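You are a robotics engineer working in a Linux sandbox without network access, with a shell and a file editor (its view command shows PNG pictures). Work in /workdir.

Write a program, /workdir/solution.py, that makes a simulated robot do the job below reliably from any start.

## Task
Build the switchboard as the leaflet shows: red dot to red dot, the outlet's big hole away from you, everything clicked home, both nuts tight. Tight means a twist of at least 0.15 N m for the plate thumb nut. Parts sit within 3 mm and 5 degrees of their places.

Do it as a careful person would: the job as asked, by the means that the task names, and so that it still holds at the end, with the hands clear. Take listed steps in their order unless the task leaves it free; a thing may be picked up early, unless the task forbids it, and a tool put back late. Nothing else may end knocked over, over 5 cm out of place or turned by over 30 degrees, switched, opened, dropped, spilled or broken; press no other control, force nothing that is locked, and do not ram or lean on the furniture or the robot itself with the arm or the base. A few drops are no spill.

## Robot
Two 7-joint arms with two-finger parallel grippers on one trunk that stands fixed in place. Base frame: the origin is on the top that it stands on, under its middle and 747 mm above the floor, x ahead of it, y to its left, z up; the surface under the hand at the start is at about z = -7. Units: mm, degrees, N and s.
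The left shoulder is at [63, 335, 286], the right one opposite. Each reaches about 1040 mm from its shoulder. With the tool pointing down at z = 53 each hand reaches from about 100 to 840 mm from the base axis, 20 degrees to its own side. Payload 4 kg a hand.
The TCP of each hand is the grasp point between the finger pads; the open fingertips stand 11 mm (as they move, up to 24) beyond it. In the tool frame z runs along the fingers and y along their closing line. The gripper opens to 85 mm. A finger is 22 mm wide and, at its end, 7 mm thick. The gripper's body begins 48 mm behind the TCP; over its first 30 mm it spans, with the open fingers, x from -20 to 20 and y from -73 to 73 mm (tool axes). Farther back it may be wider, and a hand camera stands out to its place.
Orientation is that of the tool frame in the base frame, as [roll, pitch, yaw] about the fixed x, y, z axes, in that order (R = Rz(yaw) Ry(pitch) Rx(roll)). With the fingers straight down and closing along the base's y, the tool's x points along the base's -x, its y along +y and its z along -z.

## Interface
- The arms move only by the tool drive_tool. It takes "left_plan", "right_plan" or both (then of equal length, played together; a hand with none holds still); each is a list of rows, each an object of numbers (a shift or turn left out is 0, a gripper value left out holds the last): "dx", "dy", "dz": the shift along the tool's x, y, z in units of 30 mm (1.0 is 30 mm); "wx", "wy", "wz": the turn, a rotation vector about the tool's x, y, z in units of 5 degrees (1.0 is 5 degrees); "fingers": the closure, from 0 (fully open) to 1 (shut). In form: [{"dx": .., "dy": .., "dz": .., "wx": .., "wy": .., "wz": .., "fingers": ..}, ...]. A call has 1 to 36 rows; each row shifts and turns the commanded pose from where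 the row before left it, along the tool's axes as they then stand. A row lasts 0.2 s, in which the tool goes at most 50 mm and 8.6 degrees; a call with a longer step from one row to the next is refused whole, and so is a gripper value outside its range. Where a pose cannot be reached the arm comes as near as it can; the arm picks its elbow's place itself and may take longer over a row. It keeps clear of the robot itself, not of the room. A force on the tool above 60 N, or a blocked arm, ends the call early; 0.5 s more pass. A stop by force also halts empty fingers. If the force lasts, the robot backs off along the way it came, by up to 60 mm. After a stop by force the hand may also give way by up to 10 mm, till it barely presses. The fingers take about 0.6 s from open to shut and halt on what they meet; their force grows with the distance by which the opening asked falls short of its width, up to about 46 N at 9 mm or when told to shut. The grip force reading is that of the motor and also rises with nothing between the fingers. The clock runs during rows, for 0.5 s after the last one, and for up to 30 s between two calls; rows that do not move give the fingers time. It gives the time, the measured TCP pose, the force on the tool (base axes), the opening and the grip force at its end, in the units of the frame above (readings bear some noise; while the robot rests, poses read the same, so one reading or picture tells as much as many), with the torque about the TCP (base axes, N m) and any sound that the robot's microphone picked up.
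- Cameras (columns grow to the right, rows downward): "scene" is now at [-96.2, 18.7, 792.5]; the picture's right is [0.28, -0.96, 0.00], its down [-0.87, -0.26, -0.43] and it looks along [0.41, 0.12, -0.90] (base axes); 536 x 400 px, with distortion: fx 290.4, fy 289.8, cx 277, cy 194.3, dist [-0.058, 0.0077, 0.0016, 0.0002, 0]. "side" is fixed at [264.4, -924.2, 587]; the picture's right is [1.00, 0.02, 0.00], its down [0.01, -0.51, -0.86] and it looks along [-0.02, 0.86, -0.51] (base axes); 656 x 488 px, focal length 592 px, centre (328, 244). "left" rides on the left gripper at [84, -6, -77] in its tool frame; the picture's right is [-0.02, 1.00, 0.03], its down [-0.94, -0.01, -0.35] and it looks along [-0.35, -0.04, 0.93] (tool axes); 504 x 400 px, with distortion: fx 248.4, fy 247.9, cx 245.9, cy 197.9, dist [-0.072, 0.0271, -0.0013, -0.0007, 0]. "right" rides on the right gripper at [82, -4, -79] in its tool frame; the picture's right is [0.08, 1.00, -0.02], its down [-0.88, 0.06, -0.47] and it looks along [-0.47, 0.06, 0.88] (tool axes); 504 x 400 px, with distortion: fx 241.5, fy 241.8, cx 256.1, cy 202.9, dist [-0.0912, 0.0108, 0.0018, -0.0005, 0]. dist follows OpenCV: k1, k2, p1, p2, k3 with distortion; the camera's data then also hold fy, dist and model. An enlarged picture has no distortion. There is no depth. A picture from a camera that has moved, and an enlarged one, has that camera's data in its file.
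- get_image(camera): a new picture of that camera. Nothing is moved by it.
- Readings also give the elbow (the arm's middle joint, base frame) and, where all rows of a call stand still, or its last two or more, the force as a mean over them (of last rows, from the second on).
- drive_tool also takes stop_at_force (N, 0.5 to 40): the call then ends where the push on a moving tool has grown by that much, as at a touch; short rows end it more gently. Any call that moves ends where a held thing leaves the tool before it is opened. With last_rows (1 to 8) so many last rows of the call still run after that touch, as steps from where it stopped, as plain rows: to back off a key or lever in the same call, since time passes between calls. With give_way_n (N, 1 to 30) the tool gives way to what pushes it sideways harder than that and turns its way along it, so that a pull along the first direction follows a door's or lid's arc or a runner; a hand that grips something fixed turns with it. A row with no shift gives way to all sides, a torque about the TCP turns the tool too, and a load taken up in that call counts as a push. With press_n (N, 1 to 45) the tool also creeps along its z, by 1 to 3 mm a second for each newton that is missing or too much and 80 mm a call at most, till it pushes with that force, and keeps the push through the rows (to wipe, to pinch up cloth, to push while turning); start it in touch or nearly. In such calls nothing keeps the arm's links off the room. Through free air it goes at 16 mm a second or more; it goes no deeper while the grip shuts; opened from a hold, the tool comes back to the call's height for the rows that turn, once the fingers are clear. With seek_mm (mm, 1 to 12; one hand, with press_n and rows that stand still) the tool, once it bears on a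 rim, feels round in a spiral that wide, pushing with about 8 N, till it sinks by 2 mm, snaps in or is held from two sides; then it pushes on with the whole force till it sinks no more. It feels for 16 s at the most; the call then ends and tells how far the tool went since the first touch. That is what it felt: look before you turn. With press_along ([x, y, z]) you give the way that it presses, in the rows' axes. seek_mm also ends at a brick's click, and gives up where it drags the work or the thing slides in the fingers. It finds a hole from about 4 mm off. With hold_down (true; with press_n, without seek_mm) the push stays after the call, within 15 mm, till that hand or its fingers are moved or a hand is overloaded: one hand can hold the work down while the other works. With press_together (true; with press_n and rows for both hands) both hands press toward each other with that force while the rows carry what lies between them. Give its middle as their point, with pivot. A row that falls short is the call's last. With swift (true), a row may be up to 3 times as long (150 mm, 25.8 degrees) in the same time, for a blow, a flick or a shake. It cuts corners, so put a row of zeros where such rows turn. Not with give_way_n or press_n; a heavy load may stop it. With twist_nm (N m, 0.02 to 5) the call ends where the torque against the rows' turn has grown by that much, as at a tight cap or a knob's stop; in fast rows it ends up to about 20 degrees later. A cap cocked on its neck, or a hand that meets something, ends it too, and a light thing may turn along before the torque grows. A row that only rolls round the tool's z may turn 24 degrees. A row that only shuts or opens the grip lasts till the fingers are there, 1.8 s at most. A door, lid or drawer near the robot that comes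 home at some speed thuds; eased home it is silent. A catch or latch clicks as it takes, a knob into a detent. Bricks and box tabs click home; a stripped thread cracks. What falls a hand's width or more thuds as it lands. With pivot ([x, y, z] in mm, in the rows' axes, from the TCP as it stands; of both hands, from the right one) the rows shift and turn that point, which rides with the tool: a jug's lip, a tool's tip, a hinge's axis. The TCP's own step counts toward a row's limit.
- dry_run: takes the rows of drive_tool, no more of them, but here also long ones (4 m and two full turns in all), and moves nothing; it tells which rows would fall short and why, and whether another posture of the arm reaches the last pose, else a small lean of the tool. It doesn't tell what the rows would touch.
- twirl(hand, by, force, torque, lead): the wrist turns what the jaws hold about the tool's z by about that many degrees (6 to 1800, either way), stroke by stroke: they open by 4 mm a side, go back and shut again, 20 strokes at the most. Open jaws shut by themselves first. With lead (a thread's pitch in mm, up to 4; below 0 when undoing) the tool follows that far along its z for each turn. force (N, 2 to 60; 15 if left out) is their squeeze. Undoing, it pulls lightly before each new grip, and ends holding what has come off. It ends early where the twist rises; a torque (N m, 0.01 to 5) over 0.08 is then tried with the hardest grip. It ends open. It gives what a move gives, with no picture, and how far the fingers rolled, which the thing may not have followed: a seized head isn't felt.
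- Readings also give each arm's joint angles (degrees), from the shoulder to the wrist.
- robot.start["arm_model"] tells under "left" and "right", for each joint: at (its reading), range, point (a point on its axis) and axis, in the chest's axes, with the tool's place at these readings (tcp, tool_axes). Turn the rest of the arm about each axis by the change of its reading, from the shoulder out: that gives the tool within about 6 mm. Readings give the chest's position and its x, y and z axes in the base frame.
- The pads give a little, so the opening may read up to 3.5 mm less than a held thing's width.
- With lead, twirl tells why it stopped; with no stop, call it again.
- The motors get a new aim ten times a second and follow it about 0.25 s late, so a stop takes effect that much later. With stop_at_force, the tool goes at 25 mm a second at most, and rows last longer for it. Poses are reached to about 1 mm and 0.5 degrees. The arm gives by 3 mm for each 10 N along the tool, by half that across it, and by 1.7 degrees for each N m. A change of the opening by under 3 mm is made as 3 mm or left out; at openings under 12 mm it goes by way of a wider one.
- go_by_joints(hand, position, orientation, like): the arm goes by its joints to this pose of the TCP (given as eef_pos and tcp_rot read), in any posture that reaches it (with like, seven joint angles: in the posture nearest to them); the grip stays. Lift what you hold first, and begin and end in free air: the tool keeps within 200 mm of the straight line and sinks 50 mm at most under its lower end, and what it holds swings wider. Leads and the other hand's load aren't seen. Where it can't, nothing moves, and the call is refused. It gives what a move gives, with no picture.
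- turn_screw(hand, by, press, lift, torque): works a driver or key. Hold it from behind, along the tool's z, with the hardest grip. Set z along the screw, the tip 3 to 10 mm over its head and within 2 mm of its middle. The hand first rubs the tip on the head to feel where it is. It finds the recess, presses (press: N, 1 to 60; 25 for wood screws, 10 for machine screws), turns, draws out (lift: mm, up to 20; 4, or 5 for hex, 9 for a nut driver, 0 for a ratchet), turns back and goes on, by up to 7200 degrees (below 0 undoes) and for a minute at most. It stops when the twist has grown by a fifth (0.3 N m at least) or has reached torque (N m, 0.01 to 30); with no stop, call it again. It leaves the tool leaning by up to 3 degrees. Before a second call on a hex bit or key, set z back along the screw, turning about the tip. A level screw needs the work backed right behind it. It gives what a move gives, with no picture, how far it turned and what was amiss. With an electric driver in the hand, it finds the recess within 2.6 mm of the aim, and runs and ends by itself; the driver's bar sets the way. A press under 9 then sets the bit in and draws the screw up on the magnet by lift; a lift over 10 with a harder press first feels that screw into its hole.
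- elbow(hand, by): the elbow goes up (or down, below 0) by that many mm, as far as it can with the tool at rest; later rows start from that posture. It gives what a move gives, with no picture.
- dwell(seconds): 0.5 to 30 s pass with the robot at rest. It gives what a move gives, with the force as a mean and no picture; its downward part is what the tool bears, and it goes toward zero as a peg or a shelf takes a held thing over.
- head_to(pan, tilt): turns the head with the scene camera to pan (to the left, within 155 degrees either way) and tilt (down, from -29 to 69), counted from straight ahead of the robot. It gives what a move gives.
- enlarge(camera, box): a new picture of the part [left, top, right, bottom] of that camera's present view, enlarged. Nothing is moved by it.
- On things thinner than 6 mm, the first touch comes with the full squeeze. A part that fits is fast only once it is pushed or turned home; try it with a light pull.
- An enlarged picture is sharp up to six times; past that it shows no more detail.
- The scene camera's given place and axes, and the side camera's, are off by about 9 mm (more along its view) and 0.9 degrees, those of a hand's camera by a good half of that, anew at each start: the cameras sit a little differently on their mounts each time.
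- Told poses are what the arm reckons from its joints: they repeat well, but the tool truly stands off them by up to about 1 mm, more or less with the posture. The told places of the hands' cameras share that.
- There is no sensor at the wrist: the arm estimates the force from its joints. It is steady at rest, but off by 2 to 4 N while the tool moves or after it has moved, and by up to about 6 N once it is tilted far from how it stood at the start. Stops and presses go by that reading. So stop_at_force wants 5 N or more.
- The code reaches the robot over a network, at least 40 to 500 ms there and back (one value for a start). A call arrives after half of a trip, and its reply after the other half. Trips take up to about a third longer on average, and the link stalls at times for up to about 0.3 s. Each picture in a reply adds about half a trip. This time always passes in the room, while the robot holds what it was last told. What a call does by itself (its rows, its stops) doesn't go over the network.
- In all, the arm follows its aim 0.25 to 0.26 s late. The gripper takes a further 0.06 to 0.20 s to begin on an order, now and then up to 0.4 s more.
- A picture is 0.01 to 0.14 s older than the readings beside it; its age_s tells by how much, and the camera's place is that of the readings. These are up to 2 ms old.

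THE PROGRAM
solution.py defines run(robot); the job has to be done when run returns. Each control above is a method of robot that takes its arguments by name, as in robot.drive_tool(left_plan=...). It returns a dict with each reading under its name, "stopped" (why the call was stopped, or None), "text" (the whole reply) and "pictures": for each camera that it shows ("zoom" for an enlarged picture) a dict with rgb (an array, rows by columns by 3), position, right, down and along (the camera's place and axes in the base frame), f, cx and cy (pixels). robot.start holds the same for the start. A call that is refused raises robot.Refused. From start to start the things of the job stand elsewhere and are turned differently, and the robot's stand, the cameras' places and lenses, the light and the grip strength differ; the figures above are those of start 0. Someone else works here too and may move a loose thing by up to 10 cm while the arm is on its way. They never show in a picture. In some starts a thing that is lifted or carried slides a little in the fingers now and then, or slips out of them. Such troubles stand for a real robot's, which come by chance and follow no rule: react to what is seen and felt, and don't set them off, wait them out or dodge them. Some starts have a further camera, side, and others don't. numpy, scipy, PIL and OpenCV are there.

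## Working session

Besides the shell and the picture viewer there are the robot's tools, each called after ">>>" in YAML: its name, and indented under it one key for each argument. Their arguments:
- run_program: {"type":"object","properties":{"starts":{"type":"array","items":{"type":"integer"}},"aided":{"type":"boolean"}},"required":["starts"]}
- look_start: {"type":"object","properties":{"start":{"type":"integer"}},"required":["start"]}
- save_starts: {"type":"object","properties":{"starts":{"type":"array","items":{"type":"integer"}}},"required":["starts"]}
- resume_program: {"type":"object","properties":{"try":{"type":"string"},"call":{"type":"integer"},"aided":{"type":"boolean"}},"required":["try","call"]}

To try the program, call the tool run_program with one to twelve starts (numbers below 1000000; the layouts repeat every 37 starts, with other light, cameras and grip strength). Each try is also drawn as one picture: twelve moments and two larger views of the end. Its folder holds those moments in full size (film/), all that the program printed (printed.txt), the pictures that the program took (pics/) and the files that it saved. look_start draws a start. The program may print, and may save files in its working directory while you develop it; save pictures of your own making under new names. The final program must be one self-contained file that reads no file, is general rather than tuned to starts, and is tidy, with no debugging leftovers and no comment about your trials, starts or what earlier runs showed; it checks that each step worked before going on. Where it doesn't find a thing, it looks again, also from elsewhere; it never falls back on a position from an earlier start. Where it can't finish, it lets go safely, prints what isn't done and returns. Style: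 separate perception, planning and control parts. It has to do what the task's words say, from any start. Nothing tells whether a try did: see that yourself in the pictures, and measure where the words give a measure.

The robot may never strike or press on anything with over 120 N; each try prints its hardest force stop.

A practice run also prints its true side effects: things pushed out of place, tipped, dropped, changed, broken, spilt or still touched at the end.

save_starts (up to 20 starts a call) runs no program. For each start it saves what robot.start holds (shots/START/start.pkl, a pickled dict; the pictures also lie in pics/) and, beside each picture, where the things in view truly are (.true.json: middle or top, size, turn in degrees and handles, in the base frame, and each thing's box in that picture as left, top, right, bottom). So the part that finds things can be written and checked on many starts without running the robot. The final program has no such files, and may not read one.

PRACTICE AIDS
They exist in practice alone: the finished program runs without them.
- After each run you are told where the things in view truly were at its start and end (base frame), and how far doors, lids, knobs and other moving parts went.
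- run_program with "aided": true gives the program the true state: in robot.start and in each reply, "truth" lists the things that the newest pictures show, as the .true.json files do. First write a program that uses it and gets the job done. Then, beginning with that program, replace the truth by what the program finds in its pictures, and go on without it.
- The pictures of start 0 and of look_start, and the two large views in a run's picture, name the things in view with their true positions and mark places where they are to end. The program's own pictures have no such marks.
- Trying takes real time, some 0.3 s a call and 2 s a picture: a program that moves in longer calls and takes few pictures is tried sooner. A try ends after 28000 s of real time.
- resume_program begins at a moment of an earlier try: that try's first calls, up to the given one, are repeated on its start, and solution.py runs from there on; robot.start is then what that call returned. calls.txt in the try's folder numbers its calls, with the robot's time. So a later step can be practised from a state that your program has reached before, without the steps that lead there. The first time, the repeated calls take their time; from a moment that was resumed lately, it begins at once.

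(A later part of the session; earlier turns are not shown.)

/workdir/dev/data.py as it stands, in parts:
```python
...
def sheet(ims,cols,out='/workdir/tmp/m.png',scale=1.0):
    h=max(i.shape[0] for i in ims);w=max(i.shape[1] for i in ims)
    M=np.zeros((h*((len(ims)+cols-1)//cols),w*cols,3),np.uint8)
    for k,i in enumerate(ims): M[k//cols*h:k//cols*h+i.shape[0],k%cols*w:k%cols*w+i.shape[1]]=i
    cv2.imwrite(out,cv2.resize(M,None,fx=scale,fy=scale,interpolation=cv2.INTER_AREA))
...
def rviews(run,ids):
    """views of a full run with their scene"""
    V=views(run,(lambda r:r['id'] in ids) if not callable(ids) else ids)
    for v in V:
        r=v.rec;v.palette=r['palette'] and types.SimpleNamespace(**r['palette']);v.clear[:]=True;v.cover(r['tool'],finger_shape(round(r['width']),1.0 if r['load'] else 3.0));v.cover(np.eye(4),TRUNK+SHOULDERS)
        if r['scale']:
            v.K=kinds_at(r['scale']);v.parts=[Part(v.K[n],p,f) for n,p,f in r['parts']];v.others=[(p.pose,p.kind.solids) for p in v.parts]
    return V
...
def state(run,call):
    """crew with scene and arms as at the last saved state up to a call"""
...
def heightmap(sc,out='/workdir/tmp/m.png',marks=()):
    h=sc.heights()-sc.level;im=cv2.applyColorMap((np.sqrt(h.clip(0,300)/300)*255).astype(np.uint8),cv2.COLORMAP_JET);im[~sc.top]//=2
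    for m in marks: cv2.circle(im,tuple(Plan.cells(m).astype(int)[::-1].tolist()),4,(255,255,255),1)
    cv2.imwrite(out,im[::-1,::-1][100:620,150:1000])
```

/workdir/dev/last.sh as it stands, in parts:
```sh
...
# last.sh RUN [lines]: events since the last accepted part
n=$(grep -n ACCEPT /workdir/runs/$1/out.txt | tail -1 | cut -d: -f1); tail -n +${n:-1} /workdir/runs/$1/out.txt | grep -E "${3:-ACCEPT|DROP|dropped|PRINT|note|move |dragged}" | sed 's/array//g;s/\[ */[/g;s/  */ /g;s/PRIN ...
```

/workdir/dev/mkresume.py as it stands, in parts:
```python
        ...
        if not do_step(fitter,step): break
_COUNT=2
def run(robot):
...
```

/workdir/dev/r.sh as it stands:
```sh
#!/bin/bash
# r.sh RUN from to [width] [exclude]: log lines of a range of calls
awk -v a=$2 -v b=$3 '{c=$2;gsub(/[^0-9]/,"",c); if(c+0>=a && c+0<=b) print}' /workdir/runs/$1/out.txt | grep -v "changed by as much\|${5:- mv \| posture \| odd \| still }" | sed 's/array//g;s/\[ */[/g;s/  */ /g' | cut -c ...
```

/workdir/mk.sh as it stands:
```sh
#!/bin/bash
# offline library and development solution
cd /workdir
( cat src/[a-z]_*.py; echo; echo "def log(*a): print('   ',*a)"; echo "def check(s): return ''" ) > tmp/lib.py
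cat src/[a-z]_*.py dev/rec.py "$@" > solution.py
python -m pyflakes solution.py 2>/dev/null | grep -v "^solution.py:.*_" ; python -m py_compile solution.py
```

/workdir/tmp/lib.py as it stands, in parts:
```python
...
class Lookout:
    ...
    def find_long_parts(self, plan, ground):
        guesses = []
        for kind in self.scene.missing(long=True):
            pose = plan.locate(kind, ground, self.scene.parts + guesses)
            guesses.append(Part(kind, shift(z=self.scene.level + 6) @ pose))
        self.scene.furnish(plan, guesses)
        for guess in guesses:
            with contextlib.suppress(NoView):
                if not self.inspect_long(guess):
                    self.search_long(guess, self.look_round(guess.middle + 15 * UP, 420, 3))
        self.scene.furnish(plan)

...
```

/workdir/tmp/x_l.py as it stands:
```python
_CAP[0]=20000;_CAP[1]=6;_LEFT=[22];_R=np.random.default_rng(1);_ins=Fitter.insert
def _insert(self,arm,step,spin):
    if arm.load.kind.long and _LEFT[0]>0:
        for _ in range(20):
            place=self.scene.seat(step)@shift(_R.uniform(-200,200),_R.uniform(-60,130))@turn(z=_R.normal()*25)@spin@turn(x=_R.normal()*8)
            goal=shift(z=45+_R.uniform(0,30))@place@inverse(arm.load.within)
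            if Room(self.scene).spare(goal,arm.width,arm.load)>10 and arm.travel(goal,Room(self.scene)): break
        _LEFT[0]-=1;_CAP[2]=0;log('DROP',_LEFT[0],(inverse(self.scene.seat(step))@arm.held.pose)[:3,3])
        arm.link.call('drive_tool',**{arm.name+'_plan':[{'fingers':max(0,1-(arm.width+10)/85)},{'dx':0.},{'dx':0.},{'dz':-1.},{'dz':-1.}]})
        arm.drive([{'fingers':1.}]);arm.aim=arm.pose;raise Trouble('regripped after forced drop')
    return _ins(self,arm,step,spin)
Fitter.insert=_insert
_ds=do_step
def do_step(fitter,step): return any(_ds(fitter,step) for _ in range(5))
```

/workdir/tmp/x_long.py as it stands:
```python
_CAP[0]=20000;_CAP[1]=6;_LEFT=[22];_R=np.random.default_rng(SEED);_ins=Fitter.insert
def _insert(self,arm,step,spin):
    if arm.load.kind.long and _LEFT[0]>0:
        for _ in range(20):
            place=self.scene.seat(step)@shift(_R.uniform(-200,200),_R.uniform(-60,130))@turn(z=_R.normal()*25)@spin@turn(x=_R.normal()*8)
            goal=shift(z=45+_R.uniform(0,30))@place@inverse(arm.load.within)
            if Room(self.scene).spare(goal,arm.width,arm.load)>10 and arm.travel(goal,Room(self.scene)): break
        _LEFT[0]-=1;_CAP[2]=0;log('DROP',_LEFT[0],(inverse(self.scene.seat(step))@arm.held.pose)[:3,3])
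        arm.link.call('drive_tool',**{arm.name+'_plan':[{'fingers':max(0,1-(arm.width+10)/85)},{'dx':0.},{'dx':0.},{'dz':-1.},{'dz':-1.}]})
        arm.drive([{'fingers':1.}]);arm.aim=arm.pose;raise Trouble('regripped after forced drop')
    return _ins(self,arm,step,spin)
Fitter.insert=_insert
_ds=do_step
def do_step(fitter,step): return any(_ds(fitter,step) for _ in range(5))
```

>>> resume_program:
  try: "052_start21"
  call: 1174
  aided: true

```text
start 21: the program ran to its end; ended at 4361 s after 1115 calls; force stops 0; side effects: none; picture: runs/054_start21/film.png
truly, at the start (base frame, mm): module grid middle [430.0, 251.0, 1.0], turned -107.0 degrees; face plate middle [423.0, -280.0, 4.0], turned -97.0 degrees; fuse module middle [271.0, -237.0, 1.0], turned -141.0 degrees; indicator module middle [362.0, 533.0, 1.0], turned -6.0 degrees; outlet module middle [75.0, 220.0, 5.0], turned 54.0 degrees; switch module middle [390.0, -41.0, 1.0], turned 41.0 degrees; switch module middle [168.0, 120.0, 1.0], turned 177.0 degrees; switch module middle [324.0, -143.0, 1.0], turned -167.0 degrees; switch module middle [515.0, 256.0, 1.0], turned 13.0 degrees; switch module middle [250.0, -419.0, 1.0], turned 125.0 degrees; bell push module middle [213.0, 434.0, 1.0], turned 105.0 degrees; fan regulator module middle [91.0, -16.0, 10.0], turned -77.0 degrees; fuse carrier middle [81.0, 64.0, -3.0], turned -80.0 degrees; regulator cap middle [497.0, 56.0, -2.0], turned 77.0 degrees; plate thumb nut middle [125.0, -285.0, -2.0], turned -27.0 degrees; plate thumb nut middle [220.0, 352.0, -2.0], turned 40.0 degrees
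truly, at the end (base frame, mm): module grid middle [292.0, 88.0, 38.0], turned -91.0 degrees; face plate middle [292.0, 88.0, 46.0], turned -91.0 degrees; fuse module middle [294.0, 212.0, 44.0], turned -91.0 degrees; indicator module middle [294.0, 190.0, 43.0], turned -91.0 degrees; outlet module middle [293.0, 156.0, 41.0], turned -91.0 degrees; switch module middle [291.0, 53.0, 44.0], turned -91.0 degrees; switch module middle [293.0, 122.0, 44.0], turned -91.0 degrees; switch module middle [292.0, 76.0, 44.0], turned -91.0 degrees; switch module middle [292.0, 99.0, 44.0], turned -91.0 degrees; switch module middle [291.0, 31.0, 44.0], turned -91.0 degrees; bell push module middle [290.0, 8.0, 44.0], turned -91.0 degrees; fan regulator module middle [289.0, -26.0, 47.0], turned -91.0 degrees; fuse carrier middle [73.0, 77.0, -3.0], turned -82.0 degrees; regulator cap middle [497.0, 56.0, -2.0], turned 77.0 degrees; plate thumb nut middle [125.0, -285.0, -2.0], turned -27.0 degrees; plate thumb nut middle [225.0, 352.0, -2.0], turned 33.0 degrees
```

```bash
cd /workdir; grep -E "DROP|note|PRINT|move |ACCEPT|REFUSED|Error" runs/054_start21/out.txt | grep -v "slipped in" | sed -E 's/ +/ /g; s/PRINT Trying again://; s/^\[[0-9]+ /[/' | cut -c1-120
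```

```text
[c1180] move plate right 25.0 [420. 0. 370.] lean 36 w 8 28 togo 1.0
[c1209] DROP 21 [ 5.1 120.4 53.8]
[c1234] note plate [411.9 79. 4.3] 1 m 0.47 s 0.92 T [-0.1 -0. -0.7] tilt 1
[c1234] move plate left 3.1 final lean 11 w 58 78 togo 0.0
[c1245] DROP 20 [-30.2 96.8 46.3]
[c1270] note plate [387.7 115.3 4.5] 1 m 0.38 s 0.95 T [-0.3 -0.7 -0.5] tilt 1
[c1270] move plate left 5.7 final lean 11 w 58 71 togo 0.0
[c1281] DROP 19 [101.4 42.5 54.7]
[c1311] note plate [359.8 -53.6 4.8] 2 m 0.43 s 0.92 T [-0.2 -0.6 -0.2] tilt 178
[c1314] move plate left 11.0 final lean 2 w 58 78 togo 0.0
[c1326] DROP 18 [-18.8 -33.5 52.8]
[c1351] note plate [180.7 123.9 -0.4] 6 m 0.50 s 0.90 T [-0.3 -0.1 -0.4] tilt 174
[c1355] move plate right 9.4 final lean 6 w 58 78 togo 0.0
[c1368] DROP 17 [100.5 -6.2 73.4]
[c1392] note plate [237.8 15.6 44.1] 30 m 0.49 s 0.99 T [-0.2 0.6 0.1] tilt 150
[c1397] move plate left 11.3 final lean 27 w 58 78 togo 0.0
[c1409] DROP 16 [89.8 42.5 74.3]
[c1441] note plate [392.9 -23.2 2.1] 2 m 0.44 s 0.94 T [-0.1 -0.2 -0.9] tilt 2
[c1441] move plate right 9.2 final lean 11 w 58 78 togo 0.0
[c1452] DROP 15 [ 6.4 -38.2 63.1]
[c1476] note plate [184. 100. -6.4] 0 m 0.48 s 0.88 T [ 0. 0. -0.4] tilt 0
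[c1476] move plate right 5.2 final lean 0 w 58 78 togo 0.0
[c1487] DROP 14 [166.6 -53.3 47.4]
[c1511] note plate [218. -67.7 0.5] 14 m 0.44 s 0.98 T [ 0. -0.7 -0.5] tilt 14
[c1514] move plate left 18.9 final lean 14 w 58 78 togo 0.0
[c1527] DROP 13 [ 57.1 101.9 70.2]
[c1552] note plate [384.5 27.3 4.5] 1 m 0.40 s 0.93 T [-0.5 0.3 -0.5] tilt 1
[c1556] move plate right 10.1 final lean 11 w 58 78 togo 0.0
[c1570] DROP 12 [ 3.2 37.8 70. ]
[c1599] note plate [379. 87.1 4.9] 2 m 0.40 s 0.95 T [ 0. 0.1 -0.1] tilt 178
[c1599] move plate left 18.0 final lean 2 w 58 65 togo 0.0
[c1610] DROP 11 [73.4 89.1 50.6]
[c1635] note plate [389.7 1. 4.2] 2 m 0.45 s 0.88 T [-0.3 -0. -0.8] tilt 178
[c1640] move plate right 9.2 final lean 2 w 58 78 togo 0.0
[c1653] DROP 10 [-167.1 102.3 58.7]
[c1682] note plate [398.3 253.2 -0.2] 2 m 0.50 s 0.91 T [ 0.3 0.2 -0.2] tilt 178
[c1682] move plate left 6.7 final lean 11 w 58 78 togo 0.0
[c1694] DROP 9 [-90.2 -58.5 69.8]
[c1719] note plate [203.6 179.3 1.2] 9 m 0.42 s 0.88 T [0.6 0.3 0.2] tilt 172
[c1724] move plate right 15.2 final lean 14 w 58 71 togo 0.0
[c1737] DROP 8 [-87.3 -19.2 74.5]
[c1769] note plate [175.6 224.5 297.4] 73 m -0.61 s 0.34 T none
[c1775] note nut [224.9 352.2 -2.2] 0 m 0.57 s 0.99 T [-0.1 0.2 -0.2] tilt 0
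[c1781] note nut [278.9 221. 65.6] 90 m -0.15 s 0.46 T none
[c1787] note nut [389.5 24.7 11.6] 90 m -0.15 s 0.14 T none
[c1793] note cap [366.9 152.9 2.3] 90 m -0.95 s 0.14 T none
[c1799] note cap [364.5 236.5 2.6] 90 m -0.82 s 0.18 T none
[c1805] note nut [363.7 85.1 0.5] 90 m -0.05 s 0.19 T none
[c1811] note nut [420.4 229.5 -0.9] 90 m -0.16 s 0.26 T none
[c1836] note carrier [73.2 77. -2.5] 91 m 0.58 s 0.55 T [0.2 0. 0.5] tilt 87
[c1894] note plate [141.7 185.1 7.3] 5 m 0.48 s 0.89 T [-0.3 0.1 -0.7] tilt 5
[c1901] note carrier [73.2 77.1 -2.7] 92 m 0.78 s 0.97 T [0.2 0.1 0.3] tilt 87
[c1904] move plate right 10.1 final lean 5 w 58 78 togo 0.0
[c1919] DROP 7 [-140.2 31.8 62.1]
[c1948] note plate [365.3 214.7 0.8] 13 m 0.43 s 0.92 T [ 0.3 -0.3 -0.2] tilt 13
[c1948] move plate left 15.8 final lean 17 w 58 78 togo 0.0
[c1959] DROP 6 [-189.2 67.9 71.7]
[c1984] note plate [399.2 263.4 -0.4] 2 m 0.51 s 0.92 T [ 0.2 0.4 -0.4] tilt 2
[c1984] move plate left 12.8 final lean 11 w 58 78 togo 0.0
[c1997] DROP 5 [ 64.6 -12.7 70.3]
[c2021] note plate [191.3 28.4 0.3] 13 m 0.49 s 0.98 T [ 0.3 -0.6 0.3] tilt 167
[c2021] move plate left 12.4 final lean 17 w 58 78 togo 0.0
[c2032] DROP 4 [-174.3 97.1 54.9]
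[c2057] note plate [417.2 242.5 -0.4] 12 m 0.50 s 0.90 T [ 0.2 -0.5 -0.4] tilt 168
[c2057] move plate left 12.0 final lean 16 w 58 78 togo 0.0
[c2070] DROP 3 [ 76.9 -25.3 53. ]
[c2094] note plate [194.9 4.8 -6.7] 0 m 0.49 s 0.89 
[c2094] move plate left 8.1 [156. -22. -10.3] lean 11 w 9 29 togo 0.0
[c2114] move plate right 10.6 final lean 11 w 58 78 togo 0.0
[c2128] DROP 2 [-30.9 -40.1 67.8]
[c2152] note plate [166.2 128.8 -0.2] 5 m 0.48 s 0.91 T [ 0.2 -0.2 -0.2] tilt 5
[c2152] move plate right 10.0 final lean 12 w 58 78 togo 0.0
[c2163] DROP 1 [61. 21.5 69.5]
[c2193] note plate [364.7 28.6 1.7] 15 m 0.30 s 0.86 T [-0.3 0.6 -0.3] tilt 15
[c2193] move plate left 26.8 final lean 15 w 58 65 togo 0.0
[c2204] DROP 0 [-63.7 43.4 52.5]
[c2228] note plate [391.5 136.9 -0.5] 12 m 0.49 s 0.91 T [ 0.5 -0.1 -0.5] tilt 12
[c2228] move plate left 16.0 [540. 266. -10.3] lean 24 w 9 29 togo 0.0
[c2243] move plate left 2.8 final lean 0 w 58 78 togo 0.0
[c2289] ACCEPT plate
```

```bash
cd /workdir/dev && export OMP_NUM_THREADS=1 && cat > t79.py <<'E'
from data import *
ims=[]
for last in (1234,1270,1552,1311,1599,1682):
    V=rviews('054_start21',lambda r:last-13<r['id']<=last and 'inspect_long' in r['tag'])
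    for v in V[:4]:
        im=v.rgb[...,::-1].copy();cv2.putText(im,str(v.id),(5,25),0,0.8,(0,255,255),2);ims.append(im)
    ims+=[ims[-1]*0]*(4-len(V[:4]))
sheet(ims,4,scale=0.8)
E
python t79.py
```

```text
(no output)
```

View /workdir/tmp/m.png

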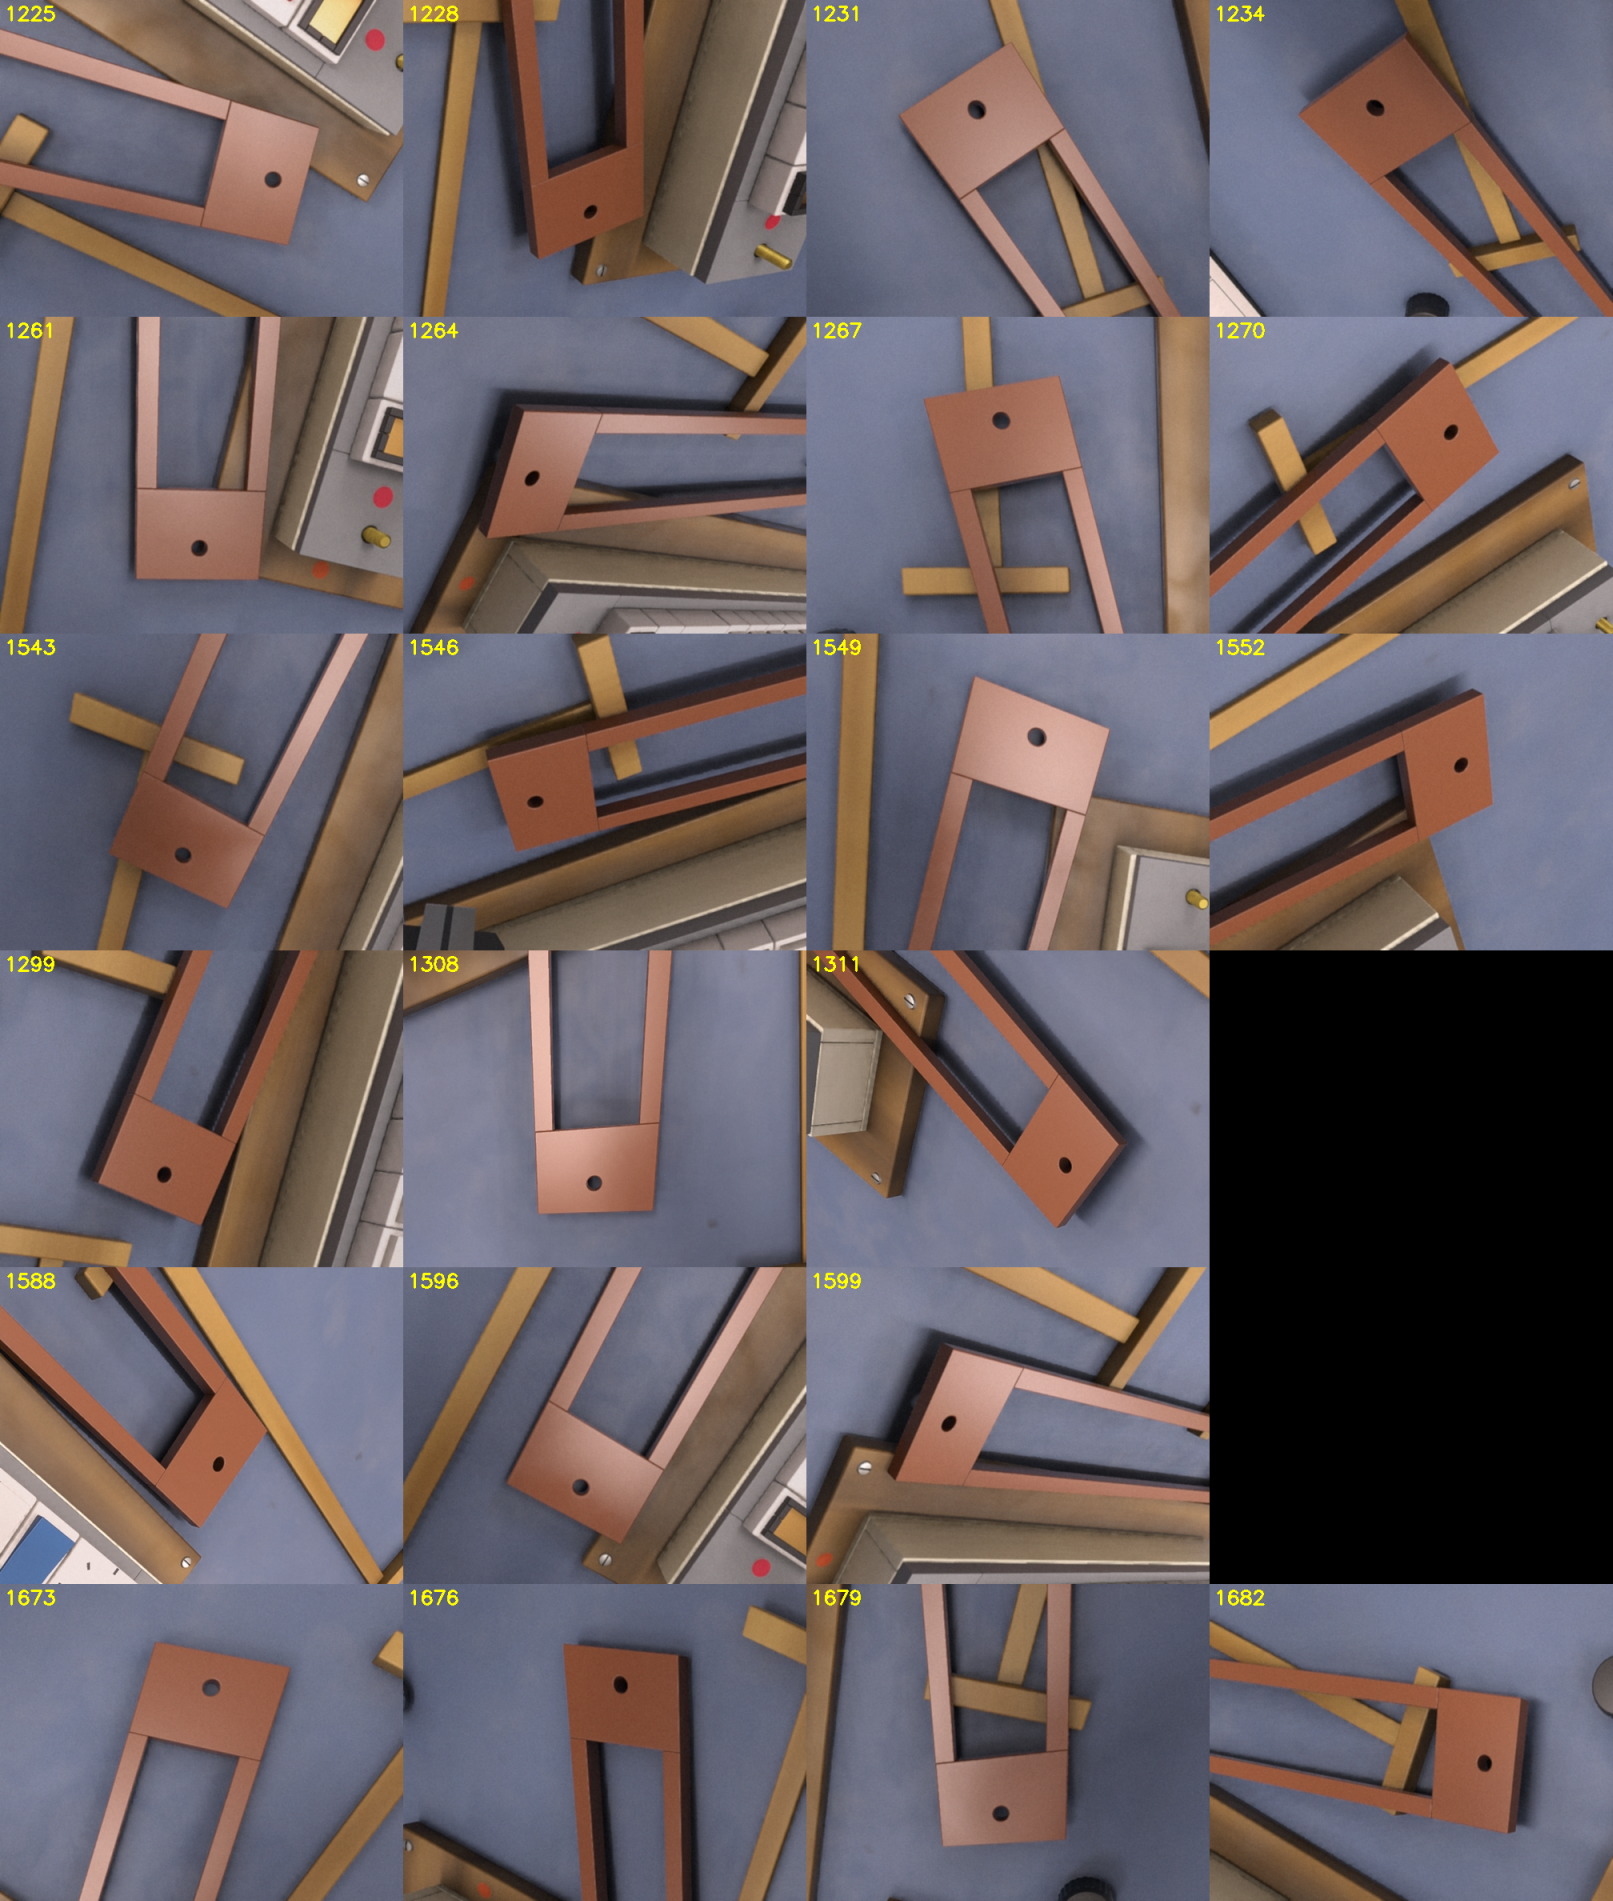

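```bash
cd /workdir && grep -E "WALL|ADVANCE grid|PRINT|NOFOLLOW" runs/052_start23/out.txt | cut -c1-150 | head -20; cd dev; python - <<'E'
from data import *
c=state('052_start23',2000);heightmap(c.scene,marks=[(420,0),(605,0),(235,0)])
E
```

```text
[6 c8] WALL 51.0 590.7045788266875 [-18, 90]
[404 c211]  NOFOLLOW right 18 [664.5 -42.9 128.6] row 5, 6, 7, 8, 9, 10, 11, 12, 13 (row 5: the arm would meet the other arm; short by 34.0 mm and 7.0
[432 c224]  NOFOLLOW right 8 [345.9  48.  205.8] row 3, 4, 5, 6 (row 3: the arm would meet the other arm; short by 24.0 mm and 2.0 degrees; another po
[458 c240]  NOFOLLOW right 10 [381.6 144.9 194.2] row 6, 7, 8 (row 6: the arm would meet the other arm; short by 22.0 mm and 2.0 degrees; another post
[458 c241]  NOFOLLOW right 13 [381.6 144.9 194.2] row 10, 11 (row 10: the arm would meet the other arm; short by 28.0 mm and 4.0 degrees; another post
[464 c245]  NOFOLLOW right 19 [ 19.1 188.6 231.5] row 3, 4, 5, 6, 7, 8, 9, 10, 11, 12, 13, 14, 15, 16, 17 (row 3: the arm would meet the other arm; sh
[545 c281] ADVANCE grid [210.6  99.    9. ] rss 245 cpu 77
[785 c399]  NOFOLLOW right 48 [289.2 155.1  22.4] row 20, 21, 22, 23, 24, 25, 26, 27, 28 (row 20: the arm would meet the other arm; short by 25.0 mm a
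[923 c469] PRINT Trying again: the switch isn't where it was.
[1315 c651] PRINT Trying again: the left hand finds no way with the switch.
[1452 c710]  NOFOLLOW right 48 [-42.7 269.5  22.6] row 22, 23, 24, 25, 26, 27, 28 (row 22: the arm would meet the other arm; short by 38.0 mm and 2.0 
[1452 c711]  NOFOLLOW right 48 [-42.7 269.5  22.6] row 22, 23, 24, 25, 26, 27, 28 (row 22: the arm would meet the other arm; short by 29.0 mm and 2.0 
[1452 c712]  NOFOLLOW right 45 [-42.7 269.5  22.6] row 23, 24, 25, 26 (row 23: the arm would meet the other arm; short by 14.0 mm and 1.0 degrees; ano
[1452 c713]  NOFOLLOW right 46 [-42.7 269.5  22.6] row 24, 25, 26, 27 (row 24: the arm would meet the other arm; short by 15.0 mm and 1.0 degrees; ano
[1452 c714]  NOFOLLOW right 49 [-44.  272.   22.9] row 21, 22, 23, 24, 25, 26, 27, 28 (row 21: the arm would meet the other arm; short by 55.0 mm and 
[1452 c715]  NOFOLLOW right 50 [-44.  272.   22.9] row 22, 23, 24, 25, 26, 27, 28, 29 (row 22: the arm would meet the other arm; short by 74.0 mm and 
[1452 c716]  NOFOLLOW right 52 [-44.  272.   22.9] row 29, 30 (row 29: the arm would meet the other arm; short by 210.0 mm and 0.0 degrees; another po
[1452 c717]  NOFOLLOW right 52 [-44.  272.   22.9] row 29, 30 (row 29: the arm would meet the other arm; short by 205.0 mm and 0.0 degrees; another po
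[1452 c718]  NOFOLLOW right 51 [-42.7 269.5  22.6] row 22, 23, 24, 25, 26, 27, 28, 29 (row 22: the arm would meet the other arm; short by 21.0 mm and 
[1452 c719]  NOFOLLOW right 50 [-42.7 269.5  22.6] row 22, 23, 24, 25, 26, 27, 28, 29 (row 22: the arm would meet the other arm; short by 51.0 mm and 
```

View /workdir/tmp/m.png

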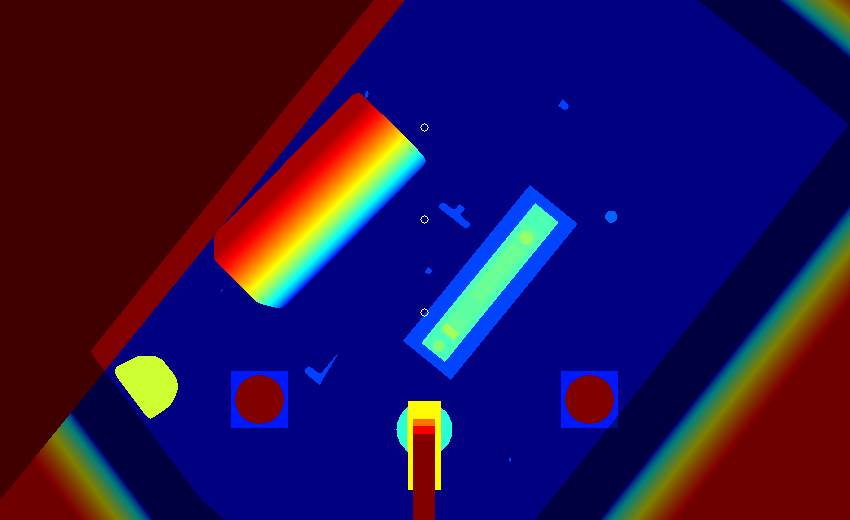

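```bash
cd /workdir && grep -E "PRINT|NOFOLLOW|move |ACCEPT" runs/052_start23/out.txt | sed -E 's/ +/ /g; s/NOFOLLOW (\w+).*/NOFOLLOW \1/; s/^\[[0-9]+ c[0-9]+\]//' | cut -c1-90 | uniq -c | head -80; grep "ADVANCE grid" runs/052_start21/out.txt runs/049_start112/out.txt runs/049_start114/out.txt
```

```text
      5  NOFOLLOW right
      1  move grid right 4.6 final lean 11 w 55 75 togo 0.0
      1  ACCEPT grid
      1  move fuse right 37.1 [204.7 219.3 6.5] lean 21 w 39 59 togo 1.0
      1  move fuse right 15.2 [ 156. -214. 10.9] lean 28 w 39 59 togo 0.0
      1  move fuse left 4.4 final lean 11 w 39 59 togo 0.0
      1  ACCEPT fuse
      1  move indicator left 32.3 [300.4 145.7 6.5] lean 11 w 39 59 togo 1.0
      1  move indicator right 18.6 [204. 218. 10.9] lean 28 w 39 59 togo 0.0
      1  NOFOLLOW right
      1  move indicator right 4.2 final lean 0 w 39 59 togo 0.0
      1  ACCEPT indicator
      1  move outlet right 4.2 final lean 0 w 39 59 togo 0.0
      1  ACCEPT outlet
      1  move switch right 29.8 [228.2 192.9 6.5] lean 0 w 39 59 togo 1.0
      1  PRINT Trying again: the switch isn't where it was.
      1  move switch right 31.4 [299.8 147.1 6.5] lean 1 w 39 59 togo 1.0
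      1  move switch left 13.7 [204. 218. 10.9] lean 28 w 39 59 togo 0.0
      1  move switch right 6.6 final lean 11 w 39 59 togo 0.0
      1  ACCEPT switch
      1  move switch right 12.0 [ 492. -454. 10.9] lean 28 w 39 59 togo 0.0
      1  move switch right 3.6 final lean 0 w 39 59 togo 0.0
      1  ACCEPT switch
      1  move switch right 9.2 [ 612. -358. 10.9] lean 28 w 39 59 togo 0.0
      1  move switch right 3.2 final lean 0 w 39 59 togo 0.0
      1  ACCEPT switch
      1  move switch left 18.1 [204. 218. 10.9] lean 62 w 39 59 togo 0.0
      1  move switch left 22.2 [204. 218. 10.9] lean 57 w 39 59 togo 0.0
      1  move switch left 23.1 [204. 218. 10.9] lean 66 w 39 59 togo 0.0
      1  move switch left 35.2 [204. 218. 10.9] lean 57 w 39 59 togo 0.0
      1  move switch left 36.1 [204. 218. 10.9] lean 66 w 39 59 togo 0.0
      1  move switch left 42.1 [204. 218. 10.9] lean 62 w 39 59 togo 0.0
      1  move switch left 49.3 [ 154.8 -214. 6.5] lean 45 w 39 59 togo 1.0
      1  move switch left 51.2 [204. 218. 10.9] lean 57 w 39 59 togo 0.0
      1  move switch left 52.1 [204. 218. 10.9] lean 66 w 39 59 togo 0.0
      1  move switch left 61.1 [204. 218. 10.9] lean 62 w 39 59 togo 0.0
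      1  move switch left 62.3 [ 154.8 -214. 6.5] lean 45 w 39 59 togo 1.0
      1  move switch left 67.2 [204. 218. 10.9] lean 57 w 39 59 togo 0.0
      1  move switch left 52.9 [ 202.8 -238. 6.5] lean 0 w 39 59 togo 1.0
      1  PRINT Trying again: the left hand finds no way with the switch.
      1  move switch left 12.8 [204. 218. 10.9] lean 28 w 39 59 togo 0.0
      1  move switch right 6.2 final lean 0 w 39 59 togo 0.0
      1  ACCEPT switch
      1  move switch left 43.2 [ 179.1 -213.3 6.5] lean 28 w 39 59 togo 1.0
      1  move switch left 48.1 [300.6 145. 6.5] lean 62 w 39 59 togo 1.0
      1  move switch left 52.3 [ 443.1 -453.3 6.5] lean 45 w 39 59 togo 1.0
      1  move switch left 53.5 [300.6 145. 6.5] lean 57 w 39 59 togo 1.0
      1  move switch left 53.8 [300.6 145. 6.5] lean 66 w 39 59 togo 1.0
      1  move switch left 55.2 [ 179.1 -213.3 6.5] lean 28 w 39 59 togo 1.0
      1  move switch right 61.5 [202.9 218.4 6.5] lean 21 w 33 53 togo 1.0
      4  NOFOLLOW right
      1  move switch right 60.6 [227.4 195. 6.5] lean 11 w 33 40 togo 1.0
      4  NOFOLLOW right
      1  move switch right 63.5 [202.9 218.4 6.5] lean 21 w 33 53 togo 1.0
      2  NOFOLLOW right
      1  move switch left 12.3 [204. 218. 10.9] lean 28 w 39 59 togo 0.0
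      1  move switch right 6.0 final lean 0 w 39 59 togo 0.0
      1  ACCEPT switch
      1  move bell push left 52.7 [ 156.9 -214.7 6.5] lean 11 w 33 53 togo 1.0
      1  move bell push left 19.4 [ 420. -478. 10.9] lean 28 w 39 59 togo 0.0
      1  move bell push right 6.2 final lean 0 w 39 59 togo 0.0
      1  ACCEPT bell push
      1  move regulator left 3.6 final lean 0 w 39 59 togo 0.0
      1  ACCEPT regulator
      1  move plate left 4.2 final lean 11 w 59 79 togo 0.0
      1  ACCEPT plate
      1  move cap right 0.8 final lean 0 w 26 46 togo 0.0
      1  ACCEPT cap
      1  move carrier right 31.0 [ 636.2 -383.1 2.5] lean 1 w 30 50 togo 1.0
      1  move carrier right 8.4 [ 636. -406. 7.] lean 28 w 30 50 togo 0.0
      1  move carrier right 2.0 final lean 0 w 30 50 togo 0.0
      1  ACCEPT carrier
      1  move nut right 8.4 final lean 0 w 21 41 togo 0.0
      1  ACCEPT nut
      1  move nut right 3.5 final lean 0 w 21 41 togo 0.0
      1  ACCEPT nut
      1  PRINT The switchboard is built.
runs/052_start21/out.txt:[802 c400] ADVANCE grid [430.2 251.1   1. ] rss 257 cpu 159
runs/049_start112/out.txt:[498 c274] ADVANCE grid [441.2 146.4   2. ] rss 240 cpu 54
runs/049_start114/out.txt:[451 c264] ADVANCE grid [440.4 345.2   9.3] rss 245 cpu 54
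```

```bash
cd /workdir && sed 's/SEED/2/' tmp/x_long.py > tmp/x_l.py; python dev/mkresume.py 052_start21 400 tmp/x_l.py && sed -i 's/^_COUNT=2/_COUNT=1/' solution.py
```

```text
(no output)
```

>>> resume_program:
  try: "052_start21"
  call: 400
  aided: true

```text
start 21: the program ran to its end; ended at 4319 s after 1715 calls; force stops 0; side effects: none; picture: runs/055_start21/film.png
truly, at the start (base frame, mm): module grid middle [430.0, 251.0, 1.0], turned -107.0 degrees; face plate middle [423.0, -280.0, 4.0], turned -97.0 degrees; fuse module middle [271.0, -237.0, 1.0], turned -141.0 degrees; indicator module middle [362.0, 533.0, 1.0], turned -6.0 degrees; outlet module middle [75.0, 220.0, 5.0], turned 54.0 degrees; switch module middle [390.0, -41.0, 1.0], turned 41.0 degrees; switch module middle [168.0, 120.0, 1.0], turned 177.0 degrees; switch module middle [324.0, -143.0, 1.0], turned -167.0 degrees; switch module middle [515.0, 256.0, 1.0], turned 13.0 degrees; switch module middle [250.0, -419.0, 1.0], turned 125.0 degrees; bell push module middle [213.0, 434.0, 1.0], turned 105.0 degrees; fan regulator module middle [91.0, -16.0, 10.0], turned -77.0 degrees; fuse carrier middle [81.0, 64.0, -3.0], turned -80.0 degrees; regulator cap middle [497.0, 56.0, -2.0], turned 77.0 degrees; plate thumb nut middle [125.0, -285.0, -2.0], turned -27.0 degrees; plate thumb nut middle [220.0, 352.0, -2.0], turned 40.0 degrees
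truly, at the end (base frame, mm): module grid middle [141.0, 230.0, 7.0], turned -87.0 degrees; face plate middle [425.0, -280.0, 4.0], turned -101.0 degrees; fuse module middle [281.0, -246.0, 1.0], turned -142.0 degrees; indicator module middle [362.0, 533.0, 1.0], turned -6.0 degrees; outlet module middle [75.0, 220.0, 5.0], turned 54.0 degrees; switch module middle [402.0, -75.0, 1.0], turned 89.0 degrees; switch module middle [132.0, 117.0, 1.0], turned 149.0 degrees; switch module middle [398.0, -167.0, 1.0], turned 167.0 degrees; switch module middle [515.0, 256.0, 1.0], turned 13.0 degrees; switch module middle [250.0, -419.0, 1.0], turned 125.0 degrees; bell push module middle [213.0, 434.0, 1.0], turned 105.0 degrees; fan regulator module middle [91.0, -16.0, 10.0], turned -77.0 degrees; fuse carrier middle [81.0, 64.0, -3.0], turned -80.0 degrees; regulator cap middle [484.0, 52.0, -2.0], turned 83.0 degrees; plate thumb nut middle [125.0, -285.0, -2.0], turned -27.0 degrees; plate thumb nut middle [219.0, 353.0, -2.0], turned 40.0 degrees
DEV CAP
```

```bash
cd /workdir; cat > dev/long.sh <<'E'
grep -E "DROP|note (grid|plate)|PRINT|move |ACCEPT|REFUSED|Error" /workdir/runs/$1/out.txt | grep -v "slipped in" | sed -E 's/ +/ /g; s/PRINT Trying again://; s/^\[[0-9]+ /[/; s/^.*(DROP [0-9]+).*/\1/; s/^.* move (grid|plate)//; s/ togo.*//' | cut -c1-110 | tr '\n' '|' | sed 's/DROP/\nDROP/g'
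E
chmod +x dev/long.sh; dev/long.sh 055_start21
```

```text
 left 5.4 final lean 0 w 54 74|
DROP 21|[c439] note grid [290.6 182.2 38. ] 0 m 0.50 s 0.91 T [-0.4 0.2 -0. ] tilt 0| right 3.3 final lean 0 w 54 74|
DROP 20|[c517] note grid [255.6 -3.2 37.2] 13 m 0.63 s 0.97 T [ 0.6 -0.2 0.2] tilt 13| right 7.9 final lean 16 w 54 74|
DROP 19|[c590] note grid [207.4 77.4 -0.3] 13 m 0.77 s 0.95 T [ 0.4 0.4 -0.3] tilt 13| right 11.1 final lean 13 w 54 74|
DROP 18|[c674] note grid [429.5 26.4 10.3] 12 m 0.79 s 0.96 T [-0.5 0.4 -0.7] tilt 12| right 8.8 final lean 12 w 54 74|
DROP 17|[c759] note grid [369.4 159.2 0.8] 16 m 0.79 s 0.97 T [ 0.4 0.2 -0.2] tilt 16| left 11.8 final lean 19 w 54 67|[c802]  the fingers met something beside the grid.|[c824] note grid [369.5 159.4 0.6] 16 m 0.82 s 0.90 T [ 0.5 0.4 -0.4] tilt 16| left 14.9 final lean 19 w 54 67|[c867]  the fingers met something beside the grid.|[c889] note grid [369.4 159.3 0.7] 15 m 0.80 s 0.90 T [ 0.4 0.3 -0.3] tilt 16| right 14.0 final lean 15 w 54 67|
DROP 16|[c967] note grid [ 364. -128.8 13.5] 174 m 0.79 s 0.90 T [-0. 0.2 -0.5] tilt 174| left 18.2 [420. 0. 370.] lean 11 w 54 74|
DROP 15|[c1080] note grid [430.8 212. 1.6] 6 m 0.79 s 0.92 T [-0.2 0. -0.4] tilt 6| left 5.6 final lean 5 w 54 74|
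DROP 14|[c1159] note grid [368.7 145. 0.8] 16 m 0.80 s 0.93 T [-0.3 -0. -0.2] tilt 16| left 15.4 final lean 19 w 54 67|[c1208]  the fingers met something beside the grid.|[c1230] note grid [368.6 145.3 0.7] 16 m 0.80 s 0.89 T [-0.4 0.3 -0.3] tilt 16| right 15.7 final lean 16 w 54 67|[c1278]  the fingers met something beside the grid.|[c1306] note grid [368.8 145.2 1. ] 16 m 0.79 s 0.88 T [-0.2 0.2 0. ] tilt 16| left 13.1 final lean 16 w 54 67|
DROP 13|[c1392] note grid [351.5 -68. 10.2] 3 m 0.80 s 0.96 T [-0.5 0. 0.2] tilt 3| right 17.1 final lean 11 w 54 74|
DROP 12|[c1487] note grid [358.5 162.8 29.2] 13 m 0.74 s 0.93 T [-0.5 -0.2 -0.8] tilt 13| left 11.6 final lean 15 w 54 74|
DROP 11|[c1541] note grid [358.5 12.2 2.2] 17 m 0.79 s 0.94 T [-0.5 0.2 -0.8] tilt 17| right 23.3 [ 588. -358. -10.3] lean 27 w 10 23| right 4.5 final lean 11 w 54 74|
DROP 10|[c1618] note grid [365.9 -85.7 12.7] 166 m 0.78 s 0.93 T [-0.1 0.3 -0.3] tilt 166|[c1681] note plate [ 424.5 -280.4 3.6] 2 m 0.51 s 0.92 T [-0.5 -0.4 -0.4] tilt 2| left 26.1 [420. 0. 370.] lean 25 w 54 74|
DROP 9|[c1762] note grid [145.5 236. 6.4] 176 m 0.73 s 0.93 T [ 0.5 0. -0.6] tilt 176| right 19.0 [420. 0. 370.] lean 0 w 54 74|[c1842] note grid [140.9 230. 6.9] 150 m 0.78 s 0.90 T [-0.1 -0. -0.1] tilt 150| right 48.1 [420. 0. 370.] lean 36 w 10 17| right 62.1 [420. 0. 370.] lean 36 w 10 17| right 71.3 [420. 0. 370.] lean 36 w 10 17|[c1909]  the fingers didn't get the grid.|[c1935] note grid [140.6 230. 7. ] 30 m 0.75 s 0.92 T [-0.4 0. -0. ] tilt 150|[c1966]  no hand can take the grid as it lies.|[c1991] note grid [140.8 230.1 6.8] 150 m 0.76 s 0.95 T [-0.2 0.1 -0.2] tilt 150|[c2034]  no hand can take the grid as it lies.|[c2058] note grid [140.8 230.2 6.6] 30 m 0.73 s 0.94 T [-0.2 0.2 -0.4] tilt 150|[c2080]  no hand can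 take the grid as it lies.|[c2103] note grid [140.8 230.1 6.6] 150 m 0.74 s 0.94 T [-0.2 0.1 -0.4] tilt 150|[c2115]  no hand can take the grid as it lies.|[c2116] PRINT DEV CAP|
```

```bash
cd /workdir && dev/r.sh 055_start21 1800 1825 170 | head -20; dev/r.sh 055_start21 1895 1912 170 | head -20; export OMP_NUM_THREADS=1; ls runs/055_start21/v19[0-3]*.png | tr '\n' ' '; cd dev; python - <<'E'
from data import *
V=rviews('055_start21',lambda r:1895<r['id']<=1935)
ims=[]
for v in V:
    im=v.rgb[...,::-1].copy();cv2.putText(im,str(v.id),(5,25),0,0.8,(0,255,255),2);ims.append(im)
sheet(ims,4,scale=0.85)
E
```

```text
[3617 c1801] move grid right 19.0 [420. 0. 370.] lean 0 w 54 74 togo 1.0
[3632 c1807] confirm [-0.1 -0.2 -0. ] [-0. -0. -0.] m 0.77 s 0.87 T [0.4 -0.2 -0.6] tilt 176
[3638 c1810] grip -0.0 [0.3 -0.2 -0. ] [-0.4 0.9 0.9] 41.2
[3643 c1814] .. stopped in row 4 (right hand): the held thing left the tool; the commanded pose is now the measured one
[3643 c1814] PRINT Trying again: the grid slipped in the right hand.
[3802 c1898] move grid right 71.3 [420. 0. 370.] lean 36 w 10 17 togo 1.0
[3819 c1905] confirm [-0.3 0.1 0. ] [0. 0. 0.1] m 0.81 s 0.90 T [-0.4 0. -0.1] tilt 150
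[3823 c1907] .. right hand out of reach, approached as far as the arm can: row 6 (row 6: the arm would meet the robot's body; short by 4.0 mm and 0.0 degrees)
[3824 c1908] grip -10.2 [-4.1 0.1 9.8] [-2.1 1.7 1.1] 33.2
[3826 c1909] PRINT Trying again: the fingers didn't get the grid.
runs/055_start21/v1905.png runs/055_start21/v1913.png runs/055_start21/v1916.png runs/055_start21/v1919.png runs/055_start21/v1922.png runs/055_start21/v1925.png runs/055_start21/v1932.png runs/055_start21/v1935.png runs/055_start21/v1938.png 
```

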